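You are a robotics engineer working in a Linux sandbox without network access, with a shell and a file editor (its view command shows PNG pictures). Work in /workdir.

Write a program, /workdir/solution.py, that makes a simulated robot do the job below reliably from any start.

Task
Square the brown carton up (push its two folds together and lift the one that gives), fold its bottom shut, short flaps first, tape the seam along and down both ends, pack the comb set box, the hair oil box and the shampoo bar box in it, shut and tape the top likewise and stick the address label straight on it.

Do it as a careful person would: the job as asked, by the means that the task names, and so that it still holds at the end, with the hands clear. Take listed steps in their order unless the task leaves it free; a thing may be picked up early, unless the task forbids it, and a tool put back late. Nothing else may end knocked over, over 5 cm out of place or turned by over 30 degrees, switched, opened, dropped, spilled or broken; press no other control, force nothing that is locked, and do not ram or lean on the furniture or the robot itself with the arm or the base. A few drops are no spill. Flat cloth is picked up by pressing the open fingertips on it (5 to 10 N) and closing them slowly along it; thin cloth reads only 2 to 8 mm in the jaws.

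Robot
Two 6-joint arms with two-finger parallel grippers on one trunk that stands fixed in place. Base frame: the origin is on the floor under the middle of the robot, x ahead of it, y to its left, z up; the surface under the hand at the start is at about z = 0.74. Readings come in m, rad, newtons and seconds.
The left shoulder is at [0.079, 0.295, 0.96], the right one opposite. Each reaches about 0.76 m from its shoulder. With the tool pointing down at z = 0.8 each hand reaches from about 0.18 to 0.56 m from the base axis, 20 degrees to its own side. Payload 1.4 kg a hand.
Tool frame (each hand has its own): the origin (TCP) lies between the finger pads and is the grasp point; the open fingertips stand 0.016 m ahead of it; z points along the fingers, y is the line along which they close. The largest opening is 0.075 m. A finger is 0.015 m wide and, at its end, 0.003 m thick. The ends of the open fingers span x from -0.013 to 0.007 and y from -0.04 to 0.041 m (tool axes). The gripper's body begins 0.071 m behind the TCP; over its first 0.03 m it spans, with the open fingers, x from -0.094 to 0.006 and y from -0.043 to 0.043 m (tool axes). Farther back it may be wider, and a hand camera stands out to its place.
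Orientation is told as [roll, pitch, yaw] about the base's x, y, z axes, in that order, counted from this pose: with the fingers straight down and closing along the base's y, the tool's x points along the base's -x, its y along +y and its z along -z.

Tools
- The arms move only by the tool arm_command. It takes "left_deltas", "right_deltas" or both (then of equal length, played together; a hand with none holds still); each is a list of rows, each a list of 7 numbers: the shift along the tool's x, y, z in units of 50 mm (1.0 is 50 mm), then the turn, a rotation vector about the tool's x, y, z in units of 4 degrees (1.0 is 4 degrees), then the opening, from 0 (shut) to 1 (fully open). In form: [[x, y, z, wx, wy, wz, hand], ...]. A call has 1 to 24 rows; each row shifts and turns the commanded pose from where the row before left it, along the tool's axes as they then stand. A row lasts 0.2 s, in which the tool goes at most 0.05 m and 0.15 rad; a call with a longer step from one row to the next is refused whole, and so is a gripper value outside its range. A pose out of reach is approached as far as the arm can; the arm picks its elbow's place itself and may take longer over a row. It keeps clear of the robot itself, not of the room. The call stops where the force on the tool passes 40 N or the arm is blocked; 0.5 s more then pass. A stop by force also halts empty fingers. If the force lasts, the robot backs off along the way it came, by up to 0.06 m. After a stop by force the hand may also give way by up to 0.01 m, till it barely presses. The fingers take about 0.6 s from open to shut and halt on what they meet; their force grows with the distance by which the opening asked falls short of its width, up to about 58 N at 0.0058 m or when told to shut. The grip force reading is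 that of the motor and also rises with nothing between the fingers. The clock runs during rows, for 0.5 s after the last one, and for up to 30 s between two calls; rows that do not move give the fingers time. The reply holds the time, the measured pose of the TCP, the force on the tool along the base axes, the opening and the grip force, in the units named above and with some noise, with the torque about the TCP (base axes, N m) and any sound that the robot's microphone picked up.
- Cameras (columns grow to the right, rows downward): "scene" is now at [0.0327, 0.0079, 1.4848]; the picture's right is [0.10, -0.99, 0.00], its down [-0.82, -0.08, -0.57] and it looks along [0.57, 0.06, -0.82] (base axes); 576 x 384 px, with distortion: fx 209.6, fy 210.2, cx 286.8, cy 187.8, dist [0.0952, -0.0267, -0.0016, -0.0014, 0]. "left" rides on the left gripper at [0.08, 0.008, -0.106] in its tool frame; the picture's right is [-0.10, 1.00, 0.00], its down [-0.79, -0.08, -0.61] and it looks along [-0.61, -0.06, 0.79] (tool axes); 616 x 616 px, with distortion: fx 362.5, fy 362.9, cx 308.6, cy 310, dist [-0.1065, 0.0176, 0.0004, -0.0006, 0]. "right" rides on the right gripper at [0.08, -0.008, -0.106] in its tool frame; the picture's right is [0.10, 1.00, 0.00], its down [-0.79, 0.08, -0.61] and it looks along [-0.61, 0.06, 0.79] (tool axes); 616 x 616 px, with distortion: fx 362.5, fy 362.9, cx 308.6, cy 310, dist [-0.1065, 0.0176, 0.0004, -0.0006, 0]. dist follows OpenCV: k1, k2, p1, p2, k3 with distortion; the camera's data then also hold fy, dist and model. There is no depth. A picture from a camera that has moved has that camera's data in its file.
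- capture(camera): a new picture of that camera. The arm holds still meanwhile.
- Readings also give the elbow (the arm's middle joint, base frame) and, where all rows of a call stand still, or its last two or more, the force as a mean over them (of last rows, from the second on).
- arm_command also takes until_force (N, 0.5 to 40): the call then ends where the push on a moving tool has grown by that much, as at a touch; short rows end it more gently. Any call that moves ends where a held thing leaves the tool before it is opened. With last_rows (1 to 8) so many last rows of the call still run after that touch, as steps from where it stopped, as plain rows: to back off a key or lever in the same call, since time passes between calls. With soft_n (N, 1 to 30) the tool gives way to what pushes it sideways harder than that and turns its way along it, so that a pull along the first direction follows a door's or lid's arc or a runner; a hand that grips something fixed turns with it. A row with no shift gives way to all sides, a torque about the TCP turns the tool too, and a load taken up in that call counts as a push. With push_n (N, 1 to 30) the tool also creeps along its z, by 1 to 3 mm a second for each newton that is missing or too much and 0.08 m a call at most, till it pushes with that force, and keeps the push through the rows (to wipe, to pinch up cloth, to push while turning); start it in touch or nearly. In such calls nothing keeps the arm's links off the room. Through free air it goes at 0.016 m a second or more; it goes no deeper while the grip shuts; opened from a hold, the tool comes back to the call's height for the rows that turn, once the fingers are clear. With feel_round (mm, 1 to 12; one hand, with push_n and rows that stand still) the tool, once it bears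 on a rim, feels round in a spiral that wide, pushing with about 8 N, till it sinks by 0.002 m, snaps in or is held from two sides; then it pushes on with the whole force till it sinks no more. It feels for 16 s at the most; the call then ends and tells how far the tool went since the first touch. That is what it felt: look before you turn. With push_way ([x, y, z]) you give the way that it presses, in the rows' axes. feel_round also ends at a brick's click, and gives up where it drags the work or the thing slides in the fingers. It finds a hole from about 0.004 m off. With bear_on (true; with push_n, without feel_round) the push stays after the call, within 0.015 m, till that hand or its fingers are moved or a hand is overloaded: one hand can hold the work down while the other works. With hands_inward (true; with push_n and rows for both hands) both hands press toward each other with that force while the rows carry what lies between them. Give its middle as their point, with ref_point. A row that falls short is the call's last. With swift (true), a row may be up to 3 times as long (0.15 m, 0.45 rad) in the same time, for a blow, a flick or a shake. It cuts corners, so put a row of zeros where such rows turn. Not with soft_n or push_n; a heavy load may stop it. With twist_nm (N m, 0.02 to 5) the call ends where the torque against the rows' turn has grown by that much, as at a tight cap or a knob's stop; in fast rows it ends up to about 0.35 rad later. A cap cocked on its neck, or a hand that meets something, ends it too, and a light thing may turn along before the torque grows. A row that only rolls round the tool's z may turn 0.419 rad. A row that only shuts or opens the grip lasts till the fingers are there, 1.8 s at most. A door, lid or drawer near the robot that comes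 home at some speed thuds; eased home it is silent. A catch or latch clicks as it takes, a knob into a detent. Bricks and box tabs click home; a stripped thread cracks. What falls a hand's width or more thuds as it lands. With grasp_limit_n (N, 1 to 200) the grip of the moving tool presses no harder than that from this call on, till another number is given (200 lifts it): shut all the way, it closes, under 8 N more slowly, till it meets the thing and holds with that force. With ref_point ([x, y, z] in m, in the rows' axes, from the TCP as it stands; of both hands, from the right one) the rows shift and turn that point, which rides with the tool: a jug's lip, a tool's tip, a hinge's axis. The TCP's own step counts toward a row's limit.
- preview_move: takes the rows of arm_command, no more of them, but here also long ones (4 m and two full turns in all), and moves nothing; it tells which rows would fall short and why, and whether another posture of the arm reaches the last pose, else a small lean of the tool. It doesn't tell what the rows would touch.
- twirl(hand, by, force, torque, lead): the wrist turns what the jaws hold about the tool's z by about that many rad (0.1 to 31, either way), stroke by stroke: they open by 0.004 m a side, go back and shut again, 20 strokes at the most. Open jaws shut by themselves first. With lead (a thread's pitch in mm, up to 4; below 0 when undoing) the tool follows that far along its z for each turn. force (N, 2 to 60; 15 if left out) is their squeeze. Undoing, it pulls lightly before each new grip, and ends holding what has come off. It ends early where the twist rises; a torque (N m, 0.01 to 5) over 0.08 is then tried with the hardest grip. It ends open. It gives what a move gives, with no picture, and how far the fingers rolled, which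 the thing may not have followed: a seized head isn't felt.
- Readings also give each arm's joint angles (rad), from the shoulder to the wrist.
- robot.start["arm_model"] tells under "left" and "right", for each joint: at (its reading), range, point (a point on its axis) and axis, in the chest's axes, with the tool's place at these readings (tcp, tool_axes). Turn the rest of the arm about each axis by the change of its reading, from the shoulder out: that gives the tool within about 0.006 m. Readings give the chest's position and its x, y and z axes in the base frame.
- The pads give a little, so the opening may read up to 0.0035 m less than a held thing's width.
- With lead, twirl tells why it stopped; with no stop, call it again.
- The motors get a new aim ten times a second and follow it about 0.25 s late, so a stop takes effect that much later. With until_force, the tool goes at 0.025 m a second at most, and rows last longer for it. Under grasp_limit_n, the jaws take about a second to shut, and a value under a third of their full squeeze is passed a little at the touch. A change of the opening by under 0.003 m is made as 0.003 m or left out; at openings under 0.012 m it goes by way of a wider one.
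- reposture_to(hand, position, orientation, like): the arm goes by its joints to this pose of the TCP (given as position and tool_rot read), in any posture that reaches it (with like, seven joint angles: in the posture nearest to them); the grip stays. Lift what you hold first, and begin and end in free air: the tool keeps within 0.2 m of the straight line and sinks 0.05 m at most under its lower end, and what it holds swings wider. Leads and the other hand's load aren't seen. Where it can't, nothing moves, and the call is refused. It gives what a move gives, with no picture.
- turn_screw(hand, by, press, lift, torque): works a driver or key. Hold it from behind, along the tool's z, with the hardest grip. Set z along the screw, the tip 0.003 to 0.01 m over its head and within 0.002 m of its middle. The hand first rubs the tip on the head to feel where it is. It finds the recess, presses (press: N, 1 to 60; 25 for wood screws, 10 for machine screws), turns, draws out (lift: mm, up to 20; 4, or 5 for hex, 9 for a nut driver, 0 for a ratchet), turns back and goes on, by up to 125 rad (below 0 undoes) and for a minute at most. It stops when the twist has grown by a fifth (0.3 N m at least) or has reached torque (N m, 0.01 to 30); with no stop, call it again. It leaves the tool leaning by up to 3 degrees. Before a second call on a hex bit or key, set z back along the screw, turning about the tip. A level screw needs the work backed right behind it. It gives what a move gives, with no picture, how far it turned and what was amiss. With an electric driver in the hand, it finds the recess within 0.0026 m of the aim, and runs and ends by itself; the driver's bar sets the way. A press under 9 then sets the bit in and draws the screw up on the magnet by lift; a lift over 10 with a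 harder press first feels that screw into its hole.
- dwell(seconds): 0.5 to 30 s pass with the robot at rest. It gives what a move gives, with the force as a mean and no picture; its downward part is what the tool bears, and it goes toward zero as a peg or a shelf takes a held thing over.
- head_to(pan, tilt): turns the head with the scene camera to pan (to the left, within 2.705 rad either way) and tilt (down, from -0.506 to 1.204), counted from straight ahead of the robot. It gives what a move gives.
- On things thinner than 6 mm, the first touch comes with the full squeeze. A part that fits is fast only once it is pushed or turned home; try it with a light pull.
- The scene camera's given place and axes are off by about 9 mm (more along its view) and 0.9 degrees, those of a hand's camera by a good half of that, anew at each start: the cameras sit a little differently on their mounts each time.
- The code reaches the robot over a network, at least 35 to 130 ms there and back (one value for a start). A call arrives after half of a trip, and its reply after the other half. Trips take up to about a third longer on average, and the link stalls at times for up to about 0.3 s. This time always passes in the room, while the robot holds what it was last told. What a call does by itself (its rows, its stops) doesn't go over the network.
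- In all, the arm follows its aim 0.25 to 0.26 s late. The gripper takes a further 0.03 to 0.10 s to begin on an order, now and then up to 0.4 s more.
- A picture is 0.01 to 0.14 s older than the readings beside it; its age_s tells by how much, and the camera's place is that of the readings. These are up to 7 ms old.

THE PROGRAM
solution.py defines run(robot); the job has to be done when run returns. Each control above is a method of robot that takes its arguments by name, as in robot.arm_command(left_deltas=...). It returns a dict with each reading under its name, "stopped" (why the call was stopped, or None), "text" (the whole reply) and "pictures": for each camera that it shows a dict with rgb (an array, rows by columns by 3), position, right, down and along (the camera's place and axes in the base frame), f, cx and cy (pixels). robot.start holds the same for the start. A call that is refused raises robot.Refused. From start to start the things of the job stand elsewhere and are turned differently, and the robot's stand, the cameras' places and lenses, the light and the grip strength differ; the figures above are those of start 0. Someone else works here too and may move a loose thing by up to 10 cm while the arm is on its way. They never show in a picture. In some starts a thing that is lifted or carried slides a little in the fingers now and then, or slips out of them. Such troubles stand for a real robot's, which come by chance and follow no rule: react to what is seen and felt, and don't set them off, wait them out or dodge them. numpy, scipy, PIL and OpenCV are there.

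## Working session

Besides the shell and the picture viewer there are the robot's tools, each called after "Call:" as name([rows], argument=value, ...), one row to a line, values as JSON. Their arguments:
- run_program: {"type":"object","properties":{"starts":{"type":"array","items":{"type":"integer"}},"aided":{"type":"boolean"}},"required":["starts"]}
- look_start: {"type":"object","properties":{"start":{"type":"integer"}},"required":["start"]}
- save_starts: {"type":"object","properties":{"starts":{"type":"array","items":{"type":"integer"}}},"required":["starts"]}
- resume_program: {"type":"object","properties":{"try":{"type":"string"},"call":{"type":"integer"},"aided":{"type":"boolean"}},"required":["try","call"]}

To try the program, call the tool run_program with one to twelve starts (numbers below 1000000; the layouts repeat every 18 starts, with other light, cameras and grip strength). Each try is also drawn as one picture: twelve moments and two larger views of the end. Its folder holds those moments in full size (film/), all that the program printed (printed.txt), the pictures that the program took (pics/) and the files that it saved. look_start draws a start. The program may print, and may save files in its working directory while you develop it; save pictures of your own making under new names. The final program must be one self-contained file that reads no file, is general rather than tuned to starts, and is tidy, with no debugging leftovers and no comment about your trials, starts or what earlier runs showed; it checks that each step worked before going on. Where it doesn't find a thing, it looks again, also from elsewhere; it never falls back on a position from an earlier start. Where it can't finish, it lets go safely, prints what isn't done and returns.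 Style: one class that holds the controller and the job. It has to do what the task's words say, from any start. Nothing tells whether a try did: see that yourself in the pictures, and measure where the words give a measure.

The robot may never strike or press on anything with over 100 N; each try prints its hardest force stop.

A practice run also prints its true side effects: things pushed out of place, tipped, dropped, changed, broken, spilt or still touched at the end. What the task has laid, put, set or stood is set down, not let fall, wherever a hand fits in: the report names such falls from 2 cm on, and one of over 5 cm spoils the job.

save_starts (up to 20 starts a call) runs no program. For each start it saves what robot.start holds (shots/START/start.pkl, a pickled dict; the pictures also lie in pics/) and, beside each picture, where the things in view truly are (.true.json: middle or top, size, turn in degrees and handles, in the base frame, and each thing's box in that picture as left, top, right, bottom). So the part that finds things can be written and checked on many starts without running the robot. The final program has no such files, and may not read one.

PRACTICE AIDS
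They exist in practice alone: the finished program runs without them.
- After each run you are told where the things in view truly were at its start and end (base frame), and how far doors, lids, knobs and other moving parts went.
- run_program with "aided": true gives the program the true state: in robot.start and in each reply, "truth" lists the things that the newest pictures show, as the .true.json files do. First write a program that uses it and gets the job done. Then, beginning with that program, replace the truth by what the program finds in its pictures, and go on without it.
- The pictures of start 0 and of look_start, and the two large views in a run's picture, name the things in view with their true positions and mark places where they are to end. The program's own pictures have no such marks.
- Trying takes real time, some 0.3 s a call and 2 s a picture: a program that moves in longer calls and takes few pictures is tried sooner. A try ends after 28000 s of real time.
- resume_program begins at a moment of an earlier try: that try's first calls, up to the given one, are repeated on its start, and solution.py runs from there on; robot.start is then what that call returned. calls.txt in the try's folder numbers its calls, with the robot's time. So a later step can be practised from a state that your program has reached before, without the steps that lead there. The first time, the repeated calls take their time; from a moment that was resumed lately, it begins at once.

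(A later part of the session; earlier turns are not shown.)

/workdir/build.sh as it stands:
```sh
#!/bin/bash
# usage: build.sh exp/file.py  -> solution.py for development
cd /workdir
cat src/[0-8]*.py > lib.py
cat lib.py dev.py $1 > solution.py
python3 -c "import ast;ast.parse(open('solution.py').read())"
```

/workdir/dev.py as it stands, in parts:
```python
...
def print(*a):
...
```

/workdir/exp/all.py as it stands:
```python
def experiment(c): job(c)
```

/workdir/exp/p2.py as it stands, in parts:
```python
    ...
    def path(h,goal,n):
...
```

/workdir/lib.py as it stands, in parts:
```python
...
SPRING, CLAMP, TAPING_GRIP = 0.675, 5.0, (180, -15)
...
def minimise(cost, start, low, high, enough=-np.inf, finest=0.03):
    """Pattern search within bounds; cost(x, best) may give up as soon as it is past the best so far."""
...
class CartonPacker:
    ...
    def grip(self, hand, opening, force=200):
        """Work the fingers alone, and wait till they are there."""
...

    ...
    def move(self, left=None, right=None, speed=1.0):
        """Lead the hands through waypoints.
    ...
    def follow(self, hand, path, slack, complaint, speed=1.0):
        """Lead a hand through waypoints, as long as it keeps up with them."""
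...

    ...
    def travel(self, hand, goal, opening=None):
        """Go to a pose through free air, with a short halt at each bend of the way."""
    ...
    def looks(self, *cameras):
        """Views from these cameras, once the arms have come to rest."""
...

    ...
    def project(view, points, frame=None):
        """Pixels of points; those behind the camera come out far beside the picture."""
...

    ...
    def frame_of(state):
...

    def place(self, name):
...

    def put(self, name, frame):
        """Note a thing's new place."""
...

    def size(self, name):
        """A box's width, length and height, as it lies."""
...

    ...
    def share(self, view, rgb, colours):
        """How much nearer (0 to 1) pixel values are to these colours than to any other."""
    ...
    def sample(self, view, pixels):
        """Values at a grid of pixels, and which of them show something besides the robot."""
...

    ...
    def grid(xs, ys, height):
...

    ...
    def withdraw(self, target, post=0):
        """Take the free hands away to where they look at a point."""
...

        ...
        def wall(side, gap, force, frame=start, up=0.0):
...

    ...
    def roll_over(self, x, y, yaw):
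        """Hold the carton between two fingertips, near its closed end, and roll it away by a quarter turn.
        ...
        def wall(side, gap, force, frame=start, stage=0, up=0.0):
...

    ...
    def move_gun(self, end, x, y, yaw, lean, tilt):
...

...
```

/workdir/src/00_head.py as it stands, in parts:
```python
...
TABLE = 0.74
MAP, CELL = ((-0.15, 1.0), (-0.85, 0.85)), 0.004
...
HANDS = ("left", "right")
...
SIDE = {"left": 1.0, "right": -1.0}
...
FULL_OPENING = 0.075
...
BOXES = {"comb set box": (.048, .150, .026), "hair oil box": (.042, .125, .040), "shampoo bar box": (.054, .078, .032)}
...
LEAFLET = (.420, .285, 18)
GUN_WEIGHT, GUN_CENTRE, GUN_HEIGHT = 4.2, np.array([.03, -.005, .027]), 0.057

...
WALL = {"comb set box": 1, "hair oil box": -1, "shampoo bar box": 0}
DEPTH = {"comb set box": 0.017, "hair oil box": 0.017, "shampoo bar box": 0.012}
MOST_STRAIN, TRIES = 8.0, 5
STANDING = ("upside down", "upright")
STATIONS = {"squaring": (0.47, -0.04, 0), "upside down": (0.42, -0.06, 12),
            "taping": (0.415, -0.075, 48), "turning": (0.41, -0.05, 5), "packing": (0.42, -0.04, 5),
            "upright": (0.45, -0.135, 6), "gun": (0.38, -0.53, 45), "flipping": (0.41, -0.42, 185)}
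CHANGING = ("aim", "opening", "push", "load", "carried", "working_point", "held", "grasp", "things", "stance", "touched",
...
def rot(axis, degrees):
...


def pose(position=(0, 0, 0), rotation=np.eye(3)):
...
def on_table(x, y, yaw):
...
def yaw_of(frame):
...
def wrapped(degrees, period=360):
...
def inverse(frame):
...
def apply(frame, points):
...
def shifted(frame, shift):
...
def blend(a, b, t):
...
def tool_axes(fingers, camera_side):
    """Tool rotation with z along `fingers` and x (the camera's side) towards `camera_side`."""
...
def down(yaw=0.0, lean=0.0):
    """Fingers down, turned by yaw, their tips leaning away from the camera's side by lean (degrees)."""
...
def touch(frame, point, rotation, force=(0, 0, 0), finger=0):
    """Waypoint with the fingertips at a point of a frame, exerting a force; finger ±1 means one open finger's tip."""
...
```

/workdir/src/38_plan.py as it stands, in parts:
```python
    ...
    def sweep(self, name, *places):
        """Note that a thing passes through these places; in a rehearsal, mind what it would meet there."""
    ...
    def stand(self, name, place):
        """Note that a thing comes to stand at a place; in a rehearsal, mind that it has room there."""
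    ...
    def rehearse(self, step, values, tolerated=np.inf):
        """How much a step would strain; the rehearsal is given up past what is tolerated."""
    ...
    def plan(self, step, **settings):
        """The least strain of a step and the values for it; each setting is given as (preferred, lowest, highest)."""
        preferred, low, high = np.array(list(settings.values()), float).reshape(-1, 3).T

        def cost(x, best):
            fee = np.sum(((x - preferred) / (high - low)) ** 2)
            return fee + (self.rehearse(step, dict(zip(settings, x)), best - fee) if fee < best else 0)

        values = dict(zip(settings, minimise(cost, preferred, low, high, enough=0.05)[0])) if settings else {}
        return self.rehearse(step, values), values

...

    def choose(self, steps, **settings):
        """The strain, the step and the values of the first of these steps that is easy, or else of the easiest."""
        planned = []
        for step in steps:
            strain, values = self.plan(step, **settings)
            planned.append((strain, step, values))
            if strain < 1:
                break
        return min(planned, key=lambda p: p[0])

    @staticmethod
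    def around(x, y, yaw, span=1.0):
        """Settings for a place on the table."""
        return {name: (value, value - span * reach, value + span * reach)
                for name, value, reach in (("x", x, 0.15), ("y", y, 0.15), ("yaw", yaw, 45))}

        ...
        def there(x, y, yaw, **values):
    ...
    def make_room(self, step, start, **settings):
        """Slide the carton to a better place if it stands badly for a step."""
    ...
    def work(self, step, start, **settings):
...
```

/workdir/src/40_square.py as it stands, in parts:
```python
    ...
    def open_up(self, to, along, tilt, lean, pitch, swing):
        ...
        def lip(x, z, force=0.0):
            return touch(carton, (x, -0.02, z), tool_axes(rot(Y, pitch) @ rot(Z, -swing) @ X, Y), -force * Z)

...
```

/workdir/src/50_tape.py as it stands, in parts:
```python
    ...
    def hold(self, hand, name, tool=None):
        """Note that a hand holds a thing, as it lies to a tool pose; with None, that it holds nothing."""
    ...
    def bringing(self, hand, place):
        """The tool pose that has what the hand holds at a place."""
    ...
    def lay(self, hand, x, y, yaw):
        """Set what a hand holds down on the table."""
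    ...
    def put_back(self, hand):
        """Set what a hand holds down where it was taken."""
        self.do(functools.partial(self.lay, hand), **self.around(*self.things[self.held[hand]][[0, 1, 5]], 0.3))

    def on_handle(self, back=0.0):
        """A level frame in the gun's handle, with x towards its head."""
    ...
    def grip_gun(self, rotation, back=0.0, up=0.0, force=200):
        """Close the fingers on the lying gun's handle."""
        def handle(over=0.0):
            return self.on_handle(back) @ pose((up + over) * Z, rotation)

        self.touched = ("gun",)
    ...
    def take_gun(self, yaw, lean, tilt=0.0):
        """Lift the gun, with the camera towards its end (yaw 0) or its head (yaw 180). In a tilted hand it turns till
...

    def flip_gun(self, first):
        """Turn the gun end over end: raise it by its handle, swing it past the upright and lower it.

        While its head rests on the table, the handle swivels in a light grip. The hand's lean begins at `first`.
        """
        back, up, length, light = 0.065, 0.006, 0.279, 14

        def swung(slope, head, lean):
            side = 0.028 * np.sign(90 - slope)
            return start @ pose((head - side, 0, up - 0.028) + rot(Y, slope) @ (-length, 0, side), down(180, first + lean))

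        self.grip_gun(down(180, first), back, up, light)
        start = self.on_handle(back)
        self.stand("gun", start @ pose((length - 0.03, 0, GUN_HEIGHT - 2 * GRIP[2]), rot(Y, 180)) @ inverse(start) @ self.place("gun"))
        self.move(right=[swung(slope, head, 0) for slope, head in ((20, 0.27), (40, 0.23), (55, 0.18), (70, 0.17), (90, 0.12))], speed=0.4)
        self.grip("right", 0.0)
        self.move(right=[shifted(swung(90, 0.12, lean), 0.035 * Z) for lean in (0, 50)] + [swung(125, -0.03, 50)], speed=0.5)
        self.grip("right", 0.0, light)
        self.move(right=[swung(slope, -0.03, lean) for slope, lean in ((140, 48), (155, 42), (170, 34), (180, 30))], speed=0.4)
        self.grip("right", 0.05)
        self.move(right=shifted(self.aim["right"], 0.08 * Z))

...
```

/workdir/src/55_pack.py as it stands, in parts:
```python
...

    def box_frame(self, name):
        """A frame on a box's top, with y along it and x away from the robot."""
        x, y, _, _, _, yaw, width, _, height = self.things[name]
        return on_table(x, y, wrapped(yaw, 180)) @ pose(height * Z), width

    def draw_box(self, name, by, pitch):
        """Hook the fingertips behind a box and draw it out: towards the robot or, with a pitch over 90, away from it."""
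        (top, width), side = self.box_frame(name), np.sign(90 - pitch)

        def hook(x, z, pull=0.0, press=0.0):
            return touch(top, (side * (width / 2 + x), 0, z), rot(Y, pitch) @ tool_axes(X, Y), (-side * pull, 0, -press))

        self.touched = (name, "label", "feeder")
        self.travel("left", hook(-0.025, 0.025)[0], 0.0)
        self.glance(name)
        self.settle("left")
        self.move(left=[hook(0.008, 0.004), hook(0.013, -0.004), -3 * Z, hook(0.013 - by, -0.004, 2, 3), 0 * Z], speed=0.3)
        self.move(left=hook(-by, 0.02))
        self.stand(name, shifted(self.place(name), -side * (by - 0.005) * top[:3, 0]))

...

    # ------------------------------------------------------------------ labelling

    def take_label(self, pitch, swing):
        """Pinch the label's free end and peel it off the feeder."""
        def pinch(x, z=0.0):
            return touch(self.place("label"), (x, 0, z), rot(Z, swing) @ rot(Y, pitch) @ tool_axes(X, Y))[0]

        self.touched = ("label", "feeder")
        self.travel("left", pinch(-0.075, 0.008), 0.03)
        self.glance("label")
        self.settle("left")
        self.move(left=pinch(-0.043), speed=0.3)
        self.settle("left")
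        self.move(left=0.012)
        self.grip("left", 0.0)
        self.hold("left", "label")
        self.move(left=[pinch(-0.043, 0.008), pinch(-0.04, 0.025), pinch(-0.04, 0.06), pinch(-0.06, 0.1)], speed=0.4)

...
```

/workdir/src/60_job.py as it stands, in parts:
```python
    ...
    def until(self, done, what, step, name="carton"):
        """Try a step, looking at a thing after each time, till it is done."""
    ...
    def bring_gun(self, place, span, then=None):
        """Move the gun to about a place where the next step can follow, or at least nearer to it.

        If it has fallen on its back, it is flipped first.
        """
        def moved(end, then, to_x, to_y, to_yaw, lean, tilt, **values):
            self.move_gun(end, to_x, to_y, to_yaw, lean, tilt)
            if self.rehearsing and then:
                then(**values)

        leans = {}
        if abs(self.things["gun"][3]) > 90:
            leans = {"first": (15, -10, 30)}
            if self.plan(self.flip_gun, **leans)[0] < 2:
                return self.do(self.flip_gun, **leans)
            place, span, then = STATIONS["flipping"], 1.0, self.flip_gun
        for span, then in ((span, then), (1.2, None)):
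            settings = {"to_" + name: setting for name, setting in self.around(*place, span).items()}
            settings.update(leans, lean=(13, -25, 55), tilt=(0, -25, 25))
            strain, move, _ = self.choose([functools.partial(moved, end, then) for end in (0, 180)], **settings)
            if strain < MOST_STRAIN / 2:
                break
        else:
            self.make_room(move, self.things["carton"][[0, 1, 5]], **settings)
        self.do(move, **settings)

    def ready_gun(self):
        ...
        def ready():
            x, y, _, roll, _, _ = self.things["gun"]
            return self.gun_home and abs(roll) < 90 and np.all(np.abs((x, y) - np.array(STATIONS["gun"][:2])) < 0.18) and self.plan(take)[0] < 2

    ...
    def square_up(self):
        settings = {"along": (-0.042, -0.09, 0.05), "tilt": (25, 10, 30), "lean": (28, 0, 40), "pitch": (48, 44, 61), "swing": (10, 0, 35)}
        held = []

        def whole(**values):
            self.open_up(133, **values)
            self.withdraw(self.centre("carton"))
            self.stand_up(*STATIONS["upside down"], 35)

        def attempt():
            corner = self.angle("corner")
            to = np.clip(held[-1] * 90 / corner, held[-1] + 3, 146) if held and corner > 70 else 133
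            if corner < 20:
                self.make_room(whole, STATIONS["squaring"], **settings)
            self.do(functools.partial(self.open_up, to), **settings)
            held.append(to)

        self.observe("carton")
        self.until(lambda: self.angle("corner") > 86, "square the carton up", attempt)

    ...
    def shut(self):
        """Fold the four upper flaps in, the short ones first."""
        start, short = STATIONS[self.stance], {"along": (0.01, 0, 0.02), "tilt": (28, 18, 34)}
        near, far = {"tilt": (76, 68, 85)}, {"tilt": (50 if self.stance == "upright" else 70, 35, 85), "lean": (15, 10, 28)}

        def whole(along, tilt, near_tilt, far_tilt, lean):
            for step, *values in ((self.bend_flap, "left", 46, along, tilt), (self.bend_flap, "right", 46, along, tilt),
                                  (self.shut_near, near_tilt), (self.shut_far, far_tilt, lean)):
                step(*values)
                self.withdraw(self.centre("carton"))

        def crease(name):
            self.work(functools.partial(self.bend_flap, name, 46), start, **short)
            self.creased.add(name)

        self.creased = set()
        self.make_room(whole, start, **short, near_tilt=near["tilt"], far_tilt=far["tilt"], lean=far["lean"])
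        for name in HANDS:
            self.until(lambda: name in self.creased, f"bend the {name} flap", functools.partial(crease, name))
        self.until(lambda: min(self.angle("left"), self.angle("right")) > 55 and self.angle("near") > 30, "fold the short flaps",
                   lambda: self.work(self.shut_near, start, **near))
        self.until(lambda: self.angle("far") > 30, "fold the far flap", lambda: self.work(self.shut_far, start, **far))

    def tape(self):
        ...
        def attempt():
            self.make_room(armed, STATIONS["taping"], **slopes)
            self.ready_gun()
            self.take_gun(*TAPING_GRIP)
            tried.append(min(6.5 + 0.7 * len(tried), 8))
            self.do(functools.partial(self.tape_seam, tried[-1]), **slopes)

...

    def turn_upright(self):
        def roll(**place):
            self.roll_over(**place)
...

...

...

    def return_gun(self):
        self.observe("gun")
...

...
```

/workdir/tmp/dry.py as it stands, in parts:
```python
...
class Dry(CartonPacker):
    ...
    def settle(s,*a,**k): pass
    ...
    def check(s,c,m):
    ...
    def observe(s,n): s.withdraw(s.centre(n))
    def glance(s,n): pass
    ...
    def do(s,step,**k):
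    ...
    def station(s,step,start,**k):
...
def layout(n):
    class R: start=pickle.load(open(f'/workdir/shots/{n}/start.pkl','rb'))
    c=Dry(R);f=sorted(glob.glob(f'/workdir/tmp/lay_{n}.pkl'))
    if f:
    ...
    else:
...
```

```bash
cd /workdir && cat > tmp/ed.py <<'E'
import sys;sys.path.insert(0,'/workdir/tmp');from sub import sub
s=open('/workdir/src/55_pack.py').read()
a=s.index('    def draw_box');b=s.index('    # ------------------------------------------------------------------ labelling')
new='''    def draw_box(self, hand, name, by, pitch):
        """Hook the fingertips behind a box and draw it out: towards the robot or, with a pitch over 90, away from it."""
        (top, width), side = self.box_frame(name), np.sign(90 - pitch)

        def hook(x, z, pull=0.0, press=0.0):
            return touch(top, (side * (width / 2 + x), 0, z), rot(Y, pitch) @ tool_axes(X, Y), (-side * pull, 0, -press))

        self.touched = (name, "label", "feeder")
        self.travel(hand, hook(-0.025, 0.025)[0], 0.0)
        self.glance(name)
        self.settle(hand)
        self.move(**{hand: [hook(0.008, 0.004), hook(0.013, -0.004), -3 * Z, hook(0.013 - by, -0.004, 2, 3), 0 * Z]}, speed=0.3)
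        self.move(**{hand: hook(-by, 0.02)})
        self.stand(name, shifted(self.place(name), -side * (by - 0.005) * top[:3, 0]))

    def take_box(self, name, hand, end, along, lean, tilt):
        """Grip a box lightly across its width and lift it, with the camera towards its left end (0) or its right (180).

        In a tilted hand it turns till it lies flat on the pads, and is held less well.
        """
        width, depth, frame = self.size(name)[0], DEPTH[name] - 0.0002 * abs(tilt), self.box_frame(name)[0] @ pose(rotation=rot(Z, end))

        def top(up, tilt=tilt):
            return touch(frame, (0, along, -depth), rot(Y, tilt) @ down(-90, lean))[0] @ pose(-up * rot(Y, lean) @ Z)

        self.touched = (name,)
        self.strain((hand, "tilt"), 14 - abs(tilt), 11)
        self.travel(hand, top(0.055), width + 0.012 + 0.0002 * abs(tilt))
        self.glance(name)
        self.follow(hand, [top(0.041), top(depth + 0.012)], 0.012, "something is in the hand's way", 0.7)
        self.settle(hand)
        self.follow(hand, [top(depth / 2), top(0)], 0.012, "something is in the hand's way", 0.5)
        self.settle(hand)
        self.move(**{hand: width + 0.006})
        self.grip(hand, 0.0, 9)
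        self.check(abs(self.width(hand) - width) < 0.007, f"the {name} is not in the fingers")
        self.hold(hand, name, top(0, 0))
        self.move(**{hand: shifted(top(0), 0.065 * Z)}, speed=0.6)

    def stow_box(self, hand):
        """Lower a box to the carton's floor and, unless it is the last, push it to a long wall."""
        name = self.held[hand]
        carton, (width, _, height), side = self.place("carton"), self.size(name), WALL[name]
        x, y, floor = 0.012 * side - 0.002 * (side == 0), -0.032, 0.008

        def box(up, x=x):
            lean = np.interp(up, (0.06, 0.19), (3 + 250 * x, 16))
            turn = rot(Z, 0 if self.grasp[hand][0, 1] > 0 else 180)
            return self.bringing(hand, carton @ pose((x, y, floor + up), rot(Y, -lean)) @ pose(height / 2 * Z, turn))

        def tips(x, z):
            return touch(carton, (x, y, floor + z), rot(Y, -5 - 250 * x) @ down(-90, 16))

        def go(*path, speed=0.7):
            self.move(**{hand: list(path)}, speed=speed)

        self.touched = ("carton", name)
        self.travel(hand, box(0.21))
        self.settle(hand)
        go(box(0.16), box(0.11), box(0.06), box(0.04))
        go(box(0.002), speed=0.3)
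        self.check(self.width(hand) > width - 0.007, f"the {name} has left the fingers")
        self.grip(hand, width + 0.007 + 0.005 * abs(side))
        self.hold(hand, None)
        self.put(name, carton @ pose((side * (0.082 - width / 2), y, floor + height / 2)))
        go(box(0.055), speed=0.6)
        if side:
            behind = x - side * (width / 2 + 0.014)
            self.grip(hand, 0.0, 9)
            self.check(self.width(hand) < 0.004, f"the {name} hangs between the fingers")
            self.follow(hand, [tips(behind, height + 0.012), tips(behind, 0.012)], 0.014, f"there is no gap beside the {name}", 0.6)
            go(tips(side * (0.079 - width), 0.012), speed=0.4)
            go(tips(side * 0.015, 0.015), tips(0, 0.07))
        go(box(0.06, 0), box(0.13, 0), box(0.2, 0), speed=1.0)

    def packed_share(self, name):
        """How much of a box shows inside the carton, seen from above. Shade is left out: it looks orange there."""
        def above(hand, along, lean):
            self.travel(hand, carton @ pose((0, along, 0.225), down(-90, lean)), FULL_OPENING)

        carton, (width, length, height) = self.place("carton"), BOXES[name]
        _, look, values = self.choose([functools.partial(above, h) for h in HANDS], along=(0.03, -0.02, 0.05), lean=(16, 0, 30))
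        look(**values)
        view, = self.looks(*look.args)
        self.withdraw(carton[:3, 3])
        rgb, clear = self.sample(view, self.project(view, apply(carton, self.grid((-0.08, 0.08), (-0.115, 0.115), 0.008 + height))))
        lit = rgb.max(2) > 0.65 * np.percentile(rgb.max(2), 72)
        return np.sum(clear & lit & (self.share(view, rgb, self.colours[name]) > 0.55)) * CELL ** 2 / (width * length)

'''
open('/workdir/src/55_pack.py','w').write(s[:a]+new+s[b:])

s=open('/workdir/src/60_job.py').read()
a=s.index('    def turn_upright');b=s.index('    def return_gun')
new='''    def make_way(self, step, **settings):
        """Set aside the boxes that stand in the way of a step."""
        def unhindered(**values):
            self.things = {name: state for name, state in self.things.items() if name not in BOXES}
            step(**values)

        def aside(name, hand, end, x, y, yaw, **values):
            self.take_box(name, hand, end, **values)
            self.lay(hand, x, -SIDE[hand] * y, yaw)

        for name in BOXES:
            strain, (least, values) = self.plan(step, **settings)[0], self.plan(unhindered, **settings)
            if strain < least + 1.5:
                return
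            self.rehearse(step, values)
            if sum(strain for what, strain in self.strains.items() if name in what) > 0.5:
                self.observe(name)
                ways = {**self.around(*STATIONS["aside"]), **BOX_GRIP}
                self.do(self.choose([functools.partial(aside, name, *grip) for grip in GRIPS], **ways)[1], **ways)
                self.observe(name)

    def turn_upright(self):
        def roll(**place):
            self.roll_over(**place)
            if self.rehearsing and self.stance != "upright":
                self.roll_over(**place)

        def attempt():
            self.make_way(roll, **settings)
            self.do(roll, **settings)

        settings = self.around(*self.usual("turning"), 0.6)
        self.until(lambda: self.stance == "upright", "turn the carton over", attempt)

    def pack(self, name):
        hooks = ({"by": (0.05, 0.035, 0.06), "pitch": (45, 35, 60)}, {"by": (0.03, 0.02, 0.045), "pitch": (128, 120, 140)})
        start, tried = self.usual("packing"), []

        def whole(hand, end, **values):
            self.take_box(name, hand, end, **values)
            self.stow_box(hand)

        def drawn(hand, by, pitch, **values):
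            self.draw_box(hand, name, by, pitch)
            if self.rehearsing:
                whole(hand, 0, **values)

        def easiest():
            return self.choose([functools.partial(whole, *grip) for grip in GRIPS], start, **BOX_GRIP)[:2]

        def attempt():
            self.observe(name)
            strain, step = easiest()
            if strain > 1:
                draw = functools.partial(drawn, HANDS[int(self.things[name][1] < 0)])
                strains = [self.station(draw, start, **hook, **BOX_GRIP)[0] for hook in hooks]
                if min(strains) + 0.7 < strain:
                    self.work(draw, start, **hooks[np.argmin(strains)], **BOX_GRIP)
                    self.observe(name)
                    strain, step = easiest()
            neighbour = next((n for n in BOXES if WALL[name] > 0 > WALL[n] and n in self.things), None)
            if neighbour and strain > 3:
                return self.pack(neighbour)
            self.make_room(step, start, **BOX_GRIP)
            tried.append(name)
            self.do(step, **BOX_GRIP)

        if name in self.things:
            self.until(lambda: tried and self.packed_share(name) > 0.25, f"pack the {name}", attempt)
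            del self.things[name]

'''
open('/workdir/src/60_job.py','w').write(s[:a]+new+s[b:])
sub('src/60_job.py','STATIONS["gun"][:2])','self.usual("gun")[:2])','np.array(self.usual("gun")[:2])','self.usual("gun")[:2]','STATIONS["gun"]','self.usual("gun")','STATIONS["flipping"]','self.usual("flipping")',
 'STATIONS["upside down"]','self.usual("upside down")','STATIONS["squaring"]','self.usual("squaring")','STATIONS[self.stance]','self.usual(self.stance)','STATIONS["taping"]','self.usual("taping")')
sub('src/00_head.py','"flipping": (0.41, -0.42, 185)}','"flipping": (0.41, -0.42, 185),\n            "aside": (0.42, -0.42, 0)}\nASKEW = np.array([0.06, 0.12, 8]) / 45',
 'MOST_STRAIN, TRIES','GRIPS = tuple(itertools.product(HANDS, (0, 180)))\nBOX_GRIP = {"along": (0, -0.015, 0.015), "lean": (16, 6, 24), "tilt": (0, -15, 15)}\nMOST_STRAIN, TRIES')
sub('src/38_plan.py','''    def choose(self, steps, **settings):
        """The strain, the step and the values of the first of these steps that is easy, or else of the easiest."""
        planned = []
        for step in steps:
            strain, values = self.plan(step, **settings)
''','''    def choose(self, steps, start=None, **settings):
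        """The strain, the step and the values of the first of these steps that is easy, or else of the easiest.

        With a start, the carton may first be slid to a station that is sought from there.
        """
        planned = []
        for step in steps:
            strain, values = self.plan(step, **settings)
            if start is not None and strain > 1:
                strain = min(strain, self.station(step, start, **settings)[0])
''','''    @staticmethod
    def around(''','''    def usual(self, what):
        """The usual place for a step. Where the robot stands askew, it moves to the side on which the table is nearer."""
        return STATIONS[what] + ASKEW * yaw_of(self.table_corner)

    @staticmethod
    def around(''')
sub('src/50_tape.py','[[0, 1, 5]], 0.3))','[[0, 1, 5]]))')
E
python3 tmp/ed.py && ./build.sh exp/all.py && (timeout 570 python3 -u tmp/dry.py 10 9 > tmp/dry_a.txt 2>&1 &) ; timeout 570 python3 -u tmp/dry.py 17 > tmp/dry_b.txt 2>&1; cut -c1-260 tmp/dry_a.txt tmp/dry_b.txt
```

```text
LAYOUT 10 [ 0.333 -0.    -5.075] gun [ 0.378 -0.396 26.747]
     station whole 1.08 [ 0.45  -0.042  1.615] carton-leaflet=0.7@slide_flat+10 16s
   slide [ 0.446 -0.042  1.057]
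   open_up(133,) 1.09 {'along': 0.002, 'tilt': 25.0, 'lean': 27.0, 'pitch': 61.0, 'swing': 0.0} left-body=0.9@press+1 carton-leaflet=0.2@open_up+39 3s
   slide [ 0.425 -0.077 45.852]
     station whole('left', 0) 2.66 [ 0.407 -0.02  -0.982]  2s
   73s
LAYOUT 17 [  0.386  -0.263 -32.23 ] gun [  0.107  -0.568 -35.436]
     station moved(0, None) 11.47 [  0.398  -0.265 -28.106] right-body=10.8@slide_flat+16 right-gun=0.3@slide_flat+16 carton-shampoo bar box=0.2@slide_flat+17 left-reach=0.2@slide_flat+12 27s
   moved(0, None) 7.33 {'to_x': 0.321, 'to_y': -0.576, 'to_yaw': 37.0, 'lean': 14.0, 'tilt': -2.0} right-carton=6.5@lay+9 gun-carton=0.8@lay+11 2s
     station whole 78.97 [  0.455  -0.169 -27.705] carton-shampoo bar box=34.5@stand_up+10 carton-gun=17.9@slide_flat+10 carton-hair oil box=15.8@slide_flat+10 right-body=8.5@slide_flat+16 carton-label=0.8@stand_up+10 left-reach=0.7@slide_flat+12 carton-feeder
   open_up(133,) 2.78 {'along': 0.006, 'tilt': 30.0, 'lean': 5.0, 'pitch': 61.0, 'swing': 35.0} left-body=1.8@press+1 carton-shampoo bar box=0.7@open_up+39 carton-feeder=0.2@open_up+39 4s
   shut_near 0.81 {'tilt': 76.0} right-reach=0.8@shut_near+17 0s
   slide [ 0.371 -0.165 38.633]
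   aside('hair oil box', 'right', 180) 8.66 {'x': 0.424, 'y': -0.42, 'yaw': -0.501, 'along': -0.001, 'lean': 10.0, 'tilt': 3.0} right-carton=8.7@take_box+14 1s
   aside('shampoo bar box', 'right', 180) 6.42 {'x': 0.498, 'y': -0.418, 'yaw': -14.0, 'along': -0.002, 'lean': 24.0, 'tilt': -0.191} right-carton=6.4@take_box+22 2s
     station whole('left', 0) 3.81 [  0.359  -0.104 -25.074] left-reach=3.0@take_box+12 carton-table=0.8@slide_standing+11 21s
     station whole('left', 180) 2.54 [ 0.41  -0.069 17.966] carton-comb set box=0.5@slide_standing+9 carton-table=0.3@slide_standing+11 3s
     station whole('right', 0) 364.67 [ 0.349 -0.234 24.865]  3s
     station whole('right', 180) 5.57 [ 0.394 -0.217 25.925] right-reach=4.0@take_box+22 right-carton=0.8@go+1 right-tilt=0.7@take_box+11 14s
     station drawn('left',) 8.17 [ 0.357 -0.069 11.044] left-reach=4.9@take_box+16 carton-table=3.2@slide_standing+11 22s
     station drawn('left',) 1142.13 [ 0.372 -0.164 -5.028]  2s
     station whole('left', 180) 2.54 [ 0.41  -0.069 17.966] carton-comb set box=0.5@slide_standing+9 carton-table=0.3@slide_standing+11 3s
   slide [ 0.409 -0.073 18.295]
   whole('left', 180) 0.70 {'along': 0.015, 'lean': 21.0, 'tilt': 8.0} left-carton=0.5@take_box+16 left-tilt=0.2@take_box+11 1s
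     station whole('left', 0) 4608.32 [ 0.424 -0.106 -2.994]  2s
     station whole('left', 180) 7709.27 [ 0.441 -0.16   4.88 ]  2s
   slide [ 0.359 -0.165 41.743]
     station whole('left', 0) 6708.04 [ 0.429 -0.084 41.644] left-reach=6706.8@take_box+22 left-tilt=1.2@take_box+11 11s
     station whole('left', 180) 9544.20 [ 0.377 -0.165 20.677] left-reach=9543.0@take_box+22 left-tilt=1.2@take_box+11 10s
   slide [ 0.381 -0.202 -4.534]
     station armed 0.54 [ 0.374 -0.163 31.361] right-body=0.5@lead+1 31s
   slide [ 0.373 -0.164 31.332]
   335s
```

```bash
cd /workdir && cat > tmp/g17.py <<'E'
import sys;sys.path.insert(0,'/workdir/tmp');from dry import *
c=layout(17)
take=functools.partial(c.take_gun,*TAPING_GRIP)
for end in (0,180):
  for x in (.2,.25,.3,.35,.4):
    row=[]
    for y in (-.6,-.65,-.7,-.75):
      best=[]
      for yaw in (0,10,20,30,40,50,60):
        def st():
            c.move_gun(end,x,y,yaw,8,0);take()
        s=c.rehearse(st,{});best.append((s,yaw,max(c.strains,key=c.strains.get)))
      s,yaw,w=min(best);row.append(f"{s:6.1f}@{yaw} {'-'.join(w):14}")
    print(end,x,*row)
E
python3 tmp/g17.py
```

```text
0 0.2    0.8@0 right-gun         2.6@0 right-cloth 4    26.0@50 right-reach      66.4@0 gun-cloth 4   
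0 0.25    7.5@30 right-carton      1.9@40 gun-leaflet       2.6@0 right-cloth 4     4.5@20 gun-cloth 4   
0 0.3    8.0@40 right-carton     10.4@60 right-reach       9.0@0 gun-leaflet       0.8@10 right-gun     
0 0.35   12.5@50 right-carton    126.3@50 gun-leaflet     260.9@0 gun-leaflet      38.9@0 gun-leaflet   
0 0.4  113.5@50 right-leaflet   404.8@30 gun-leaflet     445.7@20 gun-leaflet     303.1@0 gun-leaflet   
180 0.2    2.9@0 right-reach       4.7@0 right-reach      25.3@50 right-reach      68.5@0 gun-cloth 4   
180 0.25    9.5@30 right-carton      3.9@40 right-reach       4.7@0 right-reach       6.5@20 right-reach   
180 0.3   10.1@40 right-carton      9.6@60 right-reach      11.1@0 gun-leaflet       2.9@10 right-reach   
180 0.35   10.1@60 right-carton    126.7@50 gun-leaflet     263.0@0 gun-leaflet      27.1@0 gun-leaflet   
180 0.4   56.9@50 gun-leaflet     406.8@30 gun-leaflet     434.3@20 gun-leaflet     236.2@0 gun-leaflet   
```

```bash
cd /workdir && cat > tmp/ed.py <<'E'
import sys;sys.path.insert(0,'/workdir/tmp');from sub import sub
sub('src/38_plan.py','''        values = dict(zip(settings, minimise(cost, preferred, low, high, enough=0.05)[0])) if settings else {}
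''','''        best, least = minimise(cost, preferred, low, high, enough=0.05) if settings else ((), 0)
        if 2.5 < least < 100:
            start, first = None, np.inf
            for x in np.random.default_rng(0).uniform(low, high, (60, len(low))):
                start, first = min((start, first), (x, cost(x, first)), key=lambda found: found[1])
            best = min((best, least), minimise(cost, start, low, high, enough=0.05), key=lambda found: found[1])[0]
        values = dict(zip(settings, best))
''')
sub('src/60_job.py','''                self.do(self.choose([functools.partial(aside, name, *grip) for grip in GRIPS], **ways)[1], **ways)
''','''                start = self.things["carton"][[0, 1, 5]]
                self.work(self.choose([functools.partial(aside, name, *grip) for grip in GRIPS], start, **ways)[1], start, **ways)
''','''        def aside(name, hand, end, x, y, yaw, **values):
            self.take_box(name, hand, end, **values)
            self.lay(hand, x, -SIDE[hand] * y, yaw)
''','''        def aside(name, hand, end, to_x, to_y, to_yaw, **values):
            self.take_box(name, hand, end, **values)
            self.lay(hand, to_x, -SIDE[hand] * to_y, to_yaw)
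''','{**self.around(*STATIONS["aside"]), **BOX_GRIP}','{**self.around(*STATIONS["aside"], prefix="to_"), **BOX_GRIP}',
'''            settings = {"to_" + name: setting for name, setting in self.around(*place, span).items()}
            settings.update(leans, lean=(13, -25, 55), tilt=(0, -25, 25))
''','''            settings = dict(self.around(*place, span, "to_"), **leans, lean=(13, -25, 55), tilt=(0, -25, 25))
''')
sub('src/38_plan.py','def around(x, y, yaw, span=1.0):','def around(x, y, yaw, span=1.0, prefix=""):','return {name: (value, value','return {prefix + name: (value, value')
E
python3 tmp/ed.py && ./build.sh exp/all.py && (timeout 570 python3 -u tmp/dry.py 10,16 9 > tmp/dry_a.txt 2>&1 &) ; timeout 570 python3 -u tmp/dry.py 17 13 0.3 > tmp/dry_b.txt 2>&1; cut -c1-260 tmp/dry_a.txt tmp/dry_b.txt
```

```text
LAYOUT 10 [ 0.333 -0.    -5.075] gun [ 0.378 -0.396 26.747]
     station whole 1.08 [ 0.45  -0.042  1.615] carton-leaflet=0.7@slide_flat+10 15s
   slide [ 0.446 -0.042  1.057]
   open_up(133,) 1.09 {'along': 0.002, 'tilt': 25.0, 'lean': 27.0, 'pitch': 61.0, 'swing': 0.0} left-body=0.9@press+1 carton-leaflet=0.2@open_up+39 3s
   slide [ 0.425 -0.077 45.852]
     station whole('left', 0) 2.66 [ 0.407 -0.02  -0.982]  4s
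   79s
LAYOUT 16 [ 0.433 -0.042  8.101] gun [  0.448  -0.447 -10.793]
   slide [ 0.504 -0.075 -7.202]
   slide [ 0.418 -0.093 44.691]
   63s
LAYOUT 17 [  0.386  -0.263 -32.23 ] gun [  0.107  -0.568 -35.436]
     station whole 61.20 [  0.445  -0.114 -42.16 ] right-body=25.6@slide_flat+19 carton-shampoo bar box=16.7@stand_up+10 carton-hair oil box=15.8@slide_flat+10 carton-comb set box=0.9@open_up+39 carton-label=0.8@stand_up+10 left-hair oil box=0.5@slide_flat+18 
   open_up(133,) 2.77 {'along': 0.02, 'tilt': 28.0, 'lean': 6.0, 'pitch': 61.0, 'swing': 35.0} left-body=1.8@press+1 carton-shampoo bar box=0.7@open_up+39 carton-feeder=0.2@open_up+39 8s
   shut_near 0.81 {'tilt': 76.0} right-reach=0.8@shut_near+17 0s
   slide [ 0.371 -0.165 38.633]
     station aside('hair oil box', 'left', 0) 42.62 [ 0.328 -0.181 37.551] hair oil box-table=28.9@lay+11 left-reach=10.4@take_box+22 left-wall=2.0@lay+7 left-tilt=1.2@take_box+11 77s
     station aside('hair oil box', 'left', 180) 43.93 [ 0.305 -0.218 25.266]  13s
     station aside('hair oil box', 'right', 0) 43.39 [ 0.345 -0.182 32.666]  8s
   slide [ 0.324 -0.209 39.25 ]
     station aside('shampoo bar box', 'left', 0) 742.06 [ 0.327 -0.211 39.302] right-reach=0.4@slide_standing+14 7s
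     station aside('shampoo bar box', 'left', 180) 509.90 [ 0.288 -0.212 10.788] left-reach=475.7@take_box+22 shampoo bar box-table=29.2@lay+11 left-wall=3.5@lay+14 left-tilt=1.2@take_box+11 right-reach=0.2@clamp+4 24s
     station aside('shampoo bar box', 'right', 0) 70.68 [ 0.324 -0.215 41.05 ] right-reach=1.3@slide_standing+14 8s
   aside('shampoo bar box', 'right', 180) 0.44 {'to_x': 0.493, 'to_y': -0.417, 'to_yaw': 3.0, 'along': -0.009, 'lean': 11.0, 'tilt': 9.0} right-tilt=0.3@take_box+11 1s
   roll 3.60 {'x': 0.383, 'y': -0.188, 'yaw': 5.0} right-reach=3.6@clamp+4 7s
     station whole('left', 0) 3.81 [  0.359  -0.104 -25.074] left-reach=3.0@take_box+12 carton-table=0.8@slide_standing+11 42s
   slide [  0.343  -0.143 -17.097]
     station whole('left', 0) 4525.99 [ 0.481 -0.151 18.022]  3s
     station whole('left', 180) 7624.08 [ 0.441 -0.16   4.88 ]  3s
   slide_standing 0.41 {'x': 0.362, 'y': -0.153, 'yaw': 40.0, 'left': -18.0, 'right': 22.0} right-reach=0.2@slide_standing+14 7s
     station whole('left', 0) 6504.73 [ 0.372 -0.136 15.799]  3s
     station whole('left', 180) 10225.52 [ 0.476 -0.128  9.627]  3s
   slide [ 0.381 -0.202 -4.6  ]
     station armed 0.54 [ 0.374 -0.163 31.361] right-body=0.5@lead+1 39s
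   slide [ 0.373 -0.164 31.332]
   542s
```

```bash
cd /workdir && cat > tmp/ed.py <<'E'
import sys;sys.path.insert(0,'/workdir/tmp');from sub import sub
sub('src/55_pack.py','''    def draw_box(self, hand, name, by, pitch):''','''    def hand_for(self, name):
        return "left" if self.things[name][1] > 0 else "right"

    def draw_box(self, name, by, pitch):''','(top, width), side = self.box_frame(name), np.sign(90 - pitch)','hand, (top, width), side = self.hand_for(name), self.box_frame(name), np.sign(90 - pitch)',
'def take_box(self, name, hand, end,','def take_box(self, name, end,',
'''        width, depth, frame = self.size(name)[0], DEPTH[name] - 0.0002 * abs(tilt), self.box_frame(name)[0] @ pose(rotation=rot(Z, end))

        def top(up, tilt=tilt):
            return touch(frame, (0''','''        hand, width, depth = self.hand_for(name), self.size(name)[0], DEPTH[name] - 0.0002 * abs(tilt)

        def top(up, tilt=tilt):
            frame = self.box_frame(name)[0] @ pose(rotation=rot(Z, turn))
            return touch(frame, (0''',
'''        self.hold(hand, name, top(0, 0))
        self.move(**{hand: shifted(top(0), 0.065 * Z)}, speed=0.6)
''','''        self.hold(hand, name, top(0, 0))
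        self.move(**{hand: shifted(top(0), 0.065 * Z)}, speed=0.6)
        return hand
''')
s=open('/workdir/src/55_pack.py').read()
a=s.index('    def box_frame');b=s.index('    def hand_for')
s=s[:a]+'''    def box_frame(self, name, heading):
        """A frame on a box's top, with y along it and x about at a heading."""
        x, y, _, _, _, yaw, _, _, height = self.things[name]
        return on_table(x, y, heading + wrapped(yaw - heading, 180)) @ pose(height * Z)

'''+s[b:]
open('/workdir/src/55_pack.py','w').write(s)
sub('src/55_pack.py','hand, (top, width), side = self.hand_for(name), self.box_frame(name), np.sign(90 - pitch)','hand, top, width, side = self.hand_for(name), self.box_frame(name, 0), self.size(name)[0], np.sign(90 - pitch)',
'''
        def top(up, tilt=tilt):
            frame = self.box_frame(name)[0] @ pose(rotation=rot(Z, turn))
            return touch(frame, (0, along, -depth), rot(Y, tilt) @ down(-90, lean))[0] @ pose(-up * rot(Y, lean) @ Z)
''','''        heading = yaw_of(self.box_frame(name, end))

        def top(up, tilt=tilt):
            gripping = touch(self.box_frame(name, heading), (0, along, -depth), rot(Y, tilt) @ down(-90, lean))[0]
            return gripping @ pose(-up * rot(Y, lean) @ Z)
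''')
s=open('/workdir/src/60_job.py').read()
a=s.index('    def make_way');b=s.index('    def return_gun')
new='''    def make_way(self, step, **settings):
        """Set aside the boxes that stand in the way of a step."""
        def unhindered(**values):
            self.things = {name: state for name, state in self.things.items() if name not in BOXES}
            step(**values)

        def aside(name, end, to_x, to_y, to_yaw, **values):
            hand = self.take_box(name, end, **values)
            self.lay(hand, to_x, SIDE[hand] * to_y, to_yaw)

        strain = self.plan(step, **settings)[0]
        least, values = self.plan(unhindered, **settings)
        start, ways = self.things["carton"][[0, 1, 5]], dict(self.around(*STATIONS["aside"], prefix="to_"), **BOX_GRIP)
        for name in BOXES if strain > least + 1.5 else ():
            self.rehearse(step, values)
            if sum(strain for what, strain in self.strains.items() if name in what) > 0.5:
                self.observe(name)
                self.work(self.choose([functools.partial(aside, name, end) for end in ENDS], start, **ways)[1], start, **ways)
                self.observe(name)

    def turn_upright(self):
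        start = self.usual("turning")
        settings = self.around(*start, 0.6, "to_")

        def roll(to_x, to_y, to_yaw):
            self.roll_over(to_x, to_y, to_yaw)
            if self.rehearsing and self.stance != "upright":
                self.roll_over(to_x, to_y, to_yaw)

        def attempt():
            if self.stance == "upside down":
                self.make_way(roll, **settings)
                self.make_room(roll, start, **settings)
            self.do(roll, **settings)

        self.until(lambda: self.stance == "upright", "turn the carton over", attempt)

    def pack(self, name):
        hooks = ({"by": (0.05, 0.035, 0.06), "pitch": (45, 35, 60)}, {"by": (0.03, 0.02, 0.045), "pitch": (128, 120, 140)})
        start, tried = self.usual("packing"), []

        def whole(end, **values):
            self.stow_box(self.take_box(name, end, **values))

        def drawn(by, pitch, **values):
            self.draw_box(name, by, pitch)
            if self.rehearsing:
                whole(0, **values)

        def easiest():
            self.observe(name)
            return self.choose([functools.partial(whole, end) for end in ENDS], start, **BOX_GRIP)[:2]

        def attempt():
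            strain, step = easiest()
            if strain > 1:
                strains = [self.station(drawn, start, **hook, **BOX_GRIP)[0] for hook in hooks]
                if min(strains) + 0.7 < strain:
                    self.work(drawn, start, **hooks[np.argmin(strains)], **BOX_GRIP)
                    strain, step = easiest()
            neighbour = next((n for n in BOXES if WALL[name] > 0 > WALL[n] and n in self.things), None)
            if neighbour and strain > 3:
                return self.pack(neighbour)
            self.make_room(step, start, **BOX_GRIP)
            tried.append(name)
            self.do(step, **BOX_GRIP)

        if name in self.things:
            self.until(lambda: tried and self.packed_share(name) > 0.25, f"pack the {name}", attempt)
            del self.things[name]

'''
open('/workdir/src/60_job.py','w').write(s[:a]+new+s[b:])
sub('src/60_job.py','for end in (0, 180)]','for end in ENDS]','"swing": (10, 0, 35)}','"swing": (10, 0, 35),\n                    "pin": (-0.02, -0.021, 0.03)}')
sub('src/00_head.py','GRIPS = tuple(itertools.product(HANDS, (0, 180)))','ENDS = (0, 180)','"aside": (0.42, -0.42, 0)','"aside": (0.42, 0.42, 0)')
sub('src/40_square.py','pitch, swing):\n        """Pin','pitch, swing, pin):\n        """Pin','(x, -0.02, z)','(x, pin, z)')
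E
python3 tmp/ed.py && ./build.sh exp/all.py && (timeout 570 python3 -u tmp/dry.py 13,7,11 9 > tmp/dry_a.txt 2>&1 &) ; timeout 570 python3 -u tmp/dry.py 17 13 0.3 > tmp/dry_b.txt 2>&1; cut -c1-230 tmp/dry_a.txt tmp/dry_b.txt
```

```text
LAYOUT 13 [ 0.3   -0.061 -1.381] gun [ 0.324 -0.432 -1.757]
     station whole 1.60 [ 0.455 -0.069 -0.11 ] carton-leaflet=0.5@slide_flat+10 28s
   slide [ 0.451 -0.07   0.027]
   open_up(133,) 1.58 {'along': 0.037, 'tilt': 24.0, 'lean': 15.0, 'pitch': 61.0, 'swing': 1.0, 'pin': -0.011} left-body=1.1@press+1 carton-feeder=0.3@open_up+39 carton-leaflet=0.2@open_up+39 11s
   slide [ 0.427 -0.1   43.113]
     station whole(0,) 6.57 [ 0.412 -0.05   6.382]  6s
     station whole(180,) 5.78 [ 0.378 -0.061 -4.793] left-body=3.5@take_box+18 left-hair oil box=1.4@take_box+18 left-tilt=0.7@take_box+13 39s
     station drawn 32.43 [ 0.416 -0.045  8.425]  9s
     station drawn 5.12 [ 0.41  -0.054  6.489]  14s
   slide [ 0.416 -0.048  4.467]
     station whole(0,) 3.16 [ 0.417 -0.047  4.405] left-label=0.5@slide_standing+14 7s
     station whole(180,) 3.81 [ 0.381 -0.05   2.384] left-body=2.5@take_box+18 left-tilt=1.2@take_box+13 33s
     station drawn 32.43 [ 0.416 -0.045  8.425]  9s
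   slide [ 0.422 -0.054 10.089]
   282s
LAYOUT 7 [ 0.482 -0.048 -4.194] gun [ 0.518 -0.421 -5.025]
   slide [ 0.474 -0.065 33.661]
   NO WAY left withdraw+4 {'arms': array([0.003, 0.003, 0.404]), 'carton': array([ 0.037, -0.016,  0.28 ])} 0.32 0.17 11s
Trouble in trying to square the carton up: the left arm finds no free way.
   FAILED in square the carton up gave up
   40s
LAYOUT 11 [ 0.365 -0.064 -9.795] gun [ 0.374 -0.432  6.379]
   slide [ 0.494 -0.081 -4.341]
   slide [ 0.418 -0.093 44.691]
   whole(0,) 0.80 {'along': -0.015, 'lean': 24.0, 'tilt': -9.0} left-feeder=0.3@take_box+18 left-tilt=0.3@take_box+13 1s
   47s
LAYOUT 17 [  0.386  -0.263 -32.23 ] gun [  0.107  -0.568 -35.436]
     station whole 21.48 [  0.405  -0.261 -32.045] right-body=16.6@slide_flat+16 right-reach=1.7@stand_up+14 carton-feeder=1.5@open_up+39 carton-shampoo bar box=1.0@open_up+39 left-body=0.5@press+1 119s
   open_up(133,) 1.07 {'along': 0.02, 'tilt': 28.0, 'lean': 7.0, 'pitch': 59.0, 'swing': 35.0, 'pin': 0.011} carton-shampoo bar box=0.7@open_up+39 carton-feeder=0.2@open_up+39 15s
   shut_near 0.81 {'tilt': 76.0} right-reach=0.8@shut_near+17 0s
   slide [ 0.371 -0.165 38.633]
     station aside('hair oil box', 0) 43.38 [ 0.343 -0.182 40.403]  8s
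   slide [ 0.323 -0.202 37.527]
     station aside('shampoo bar box', 0) 70.65 [ 0.348 -0.2   33.943] right-reach=69.5@take_box+18 right-tilt=1.2@take_box+13 38s
   aside('shampoo bar box', 180) 0.51 {'to_x': 0.49, 'to_y': 0.424, 'to_yaw': 0.199, 'along': -0.009, 'lean': 10.0, 'tilt': 9.0} right-tilt=0.3@take_box+13 1s
   slide [ 0.352 -0.183  4.62 ]
     station whole(0,) 3.81 [  0.359  -0.104 -25.074] left-reach=3.0@take_box+14 carton-table=0.8@slide_standing+11 43s
   slide [  0.343  -0.143 -17.097]
   slide_standing 0.41 {'x': 0.362, 'y': -0.153, 'yaw': 40.0, 'left': -18.0, 'right': 22.0} right-reach=0.2@slide_standing+14 7s
   slide [ 0.381 -0.202 -4.6  ]
     station armed 0.54 [ 0.374 -0.163 31.361] right-body=0.5@lead+1 35s
   slide [ 0.373 -0.164 31.332]
   456s
```

```bash
cd /workdir && cat > tmp/ed.py <<'E'
import sys;sys.path.insert(0,'/workdir/tmp');from sub import sub
sub('src/38_plan.py','if 2.5 < least < 100:','if 5 < least < 100:')
sub('src/50_tape.py','''    def flip_gun(self''','''    def drag_gun(self, end, x, y, yaw, lean, tilt):
        """Hold the gun by the very end of its handle and drag it over the table."""
        self.grip_gun(rot(X, tilt) @ down(end, lean), HANDLE_END, 0.006)
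        start, goal = self.place("gun"), self.frame_of(np.r_[x, y, self.things["gun"][2:5], yaw])
        grasp, places = inverse(start) @ self.aim["right"], [blend(start, goal, t) for t in (0, 0.25, 0.5, 0.75, 1)]
        self.sweep("gun", *places[1:])
        self.stand("gun", goal)
        self.move(right=[shifted(place @ grasp, 0.008 * Z) for place in places] + [goal @ grasp], speed=0.4)
        self.grip("right", 0.055)
        self.move(right=shifted(self.aim["right"], 0.06 * Z))

    def flip_gun(self''','back, up, length, light = 0.065, 0.006, 0.279, 14','up, length, light = 0.006, 0.279, 14','first), back, up, light)','first), HANDLE_END, up, light)','self.on_handle(back)\n        self.stand','self.on_handle(HANDLE_END)\n        self.stand')
sub('src/00_head.py','GUN_WEIGHT, GUN_CENTRE, GUN_HEIGHT = 4.2, np.array([.03, -.005, .027]), 0.057','GUN_WEIGHT, GUN_CENTRE, GUN_HEIGHT, HANDLE_END = 4.2, np.array([.03, -.005, .027]), 0.057, 0.065')
E
python3 tmp/ed.py && ./build.sh exp/all.py && cat > tmp/g4.py <<'E'
import sys;sys.path.insert(0,'/workdir/tmp');from dry import *
c=layout(4)
for back in (.065,.08):
  for end in (0,180):
    def st(lean,tilt): c.grip_gun(rot(X,tilt)@down(end,lean),back,.006)
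    s,v=c.plan(st,lean=(20,-55,60),tilt=(0,-35,35));print(back,end,round(s,1),v,top(c))
# where can the gun be taken for taping, with the carton at its station?
tc=c.table_corner
c.stance='upside down';c.things['carton']=np.r_[.487,.045,TABLE,0,0,58,90,45,90,45,90]
print('carton e,u',apply(inverse(tc),c.place('carton')[:3,3]))
for start in ((.36,.26,135),(.62,-.15,-50),(.6,-.1,-20),(.4,.3,110)):
  for lim in (1,20,30):
    def st(x,y,yaw,tilt,lean):
        c.stand('gun',on_table(x,y,yaw));c.take_gun(180,lean,tilt)
    s,v=c.plan(st,**c.around(*start),tilt=(0,-lim,lim),lean=(-15,-25,0));print(start,lim,round(s,1),{k:round(x,3) for k,x in v.items()},apply(inverse(tc),(v['x'],v['y'],0))[:2],top(c))
E
python3 -u tmp/g4.py
```

```text
0.065 0 0.0 {'lean': 44.585080436380345, 'tilt': -4.858232845004949} 
0.065 180 20.0 {'lean': -28.896509560219485, 'tilt': -35.0} right-reach=18.9@grip_gun+9 right-table=1.1@grip_gun+14
0.08 0 0 {'lean': 43.52358698680804, 'tilt': -4.130966438537346} 
0.08 180 19.0 {'lean': -29.979951767381227, 'tilt': -35.0} right-reach=17.5@grip_gun+9 right-table=1.6@grip_gun+14
carton e,u [ 0.06 -0.7   0.  ]
(0.36, 0.26, 135) 1 27.4 {'x': 0.371, 'y': 0.182, 'yaw': 116.537, 'tilt': -1.0, 'lean': -16.034} [ 0.065 -0.521] right-carton=24.9@grip_gun+9 gun-table=1.4@st+1 right-reach=0.7@take_gun+5 gun-carton=0.5@st+1
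(0.36, 0.26, 135) 20 23.4 {'x': 0.454, 'y': 0.11, 'yaw': 108.701, 'tilt': -17.029, 'lean': -0.815} [ 0.079 -0.63 ] right-carton=21.9@take_gun+5 gun-carton=1.0@st+1 gun-table=0.5@st+1
(0.36, 0.26, 135) 30 22.0 {'x': 0.418, 'y': 0.143, 'yaw': 140.33, 'tilt': -30.0, 'lean': -4.051} [ 0.074 -0.582] right-carton=20.1@grip_gun+12 gun-carton=1.2@st+1 gun-table=0.7@st+1
(0.62, -0.15, -50) 1 7.6 {'x': 0.694, 'y': -0.245, 'yaw': -48.015, 'tilt': 0.176, 'lean': -23.919} [ 0.02  -1.055] gun-table=7.1@st+1 right-reach=0.5@grip_gun+9
(0.62, -0.15, -50) 20 0.4 {'x': 0.731, 'y': -0.193, 'yaw': -47.162, 'tilt': 20.0, 'lean': -18.283} [ 0.082 -1.041] gun-table=0.3@st+1
(0.62, -0.15, -50) 30 0.1 {'x': 0.744, 'y': -0.196, 'yaw': -49.411, 'tilt': 25.2, 'lean': -15.17} [ 0.089 -1.052] 
(0.6, -0.1, -20) 1 24.0 {'x': 0.559, 'y': -0.035, 'yaw': -29.626, 'tilt': 0.412, 'lean': -5.75} [ 0.06  -0.808] right-carton=20.9@take_gun+5 gun-table=1.8@st+1 gun-carton=1.4@st+1
(0.6, -0.1, -20) 20 14.2 {'x': 0.573, 'y': -0.137, 'yaw': -30.066, 'tilt': 20.0, 'lean': -17.243} [ 0.002 -0.893] gun-table=10.7@st+1 right-reach=2.4@grip_gun+9 right-carton=1.1@grip_gun+14
(0.6, -0.1, -20) 30 0.1 {'x': 0.75, 'y': -0.198, 'yaw': -50.365, 'tilt': 28.645, 'lean': -15.497} [ 0.093 -1.057] 
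(0.4, 0.3, 110) 1 26.0 {'x': 0.412, 'y': 0.15, 'yaw': 100.946, 'tilt': -0.098, 'lean': -22.18} [ 0.075 -0.573] right-carton=23.7@grip_gun+9 gun-carton=1.0@st+1 gun-table=0.7@st+1 right-reach=0.6@grip_gun+9
(0.4, 0.3, 110) 20 13.5 {'x': 0.362, 'y': 0.332, 'yaw': 103.338, 'tilt': -20.0, 'lean': -19.933} [ 0.159 -0.404] right-reach=9.3@grip_gun+9 right-carton=3.7@take_gun+5 gun-shampoo bar box=0.5@st+1
(0.4, 0.3, 110) 30 22.2 {'x': 0.432, 'y': 0.15, 'yaw': 131.937, 'tilt': -29.521, 'lean': -4.488} [ 0.089 -0.585] right-carton=20.2@grip_gun+9 gun-carton=1.9@st+1
```

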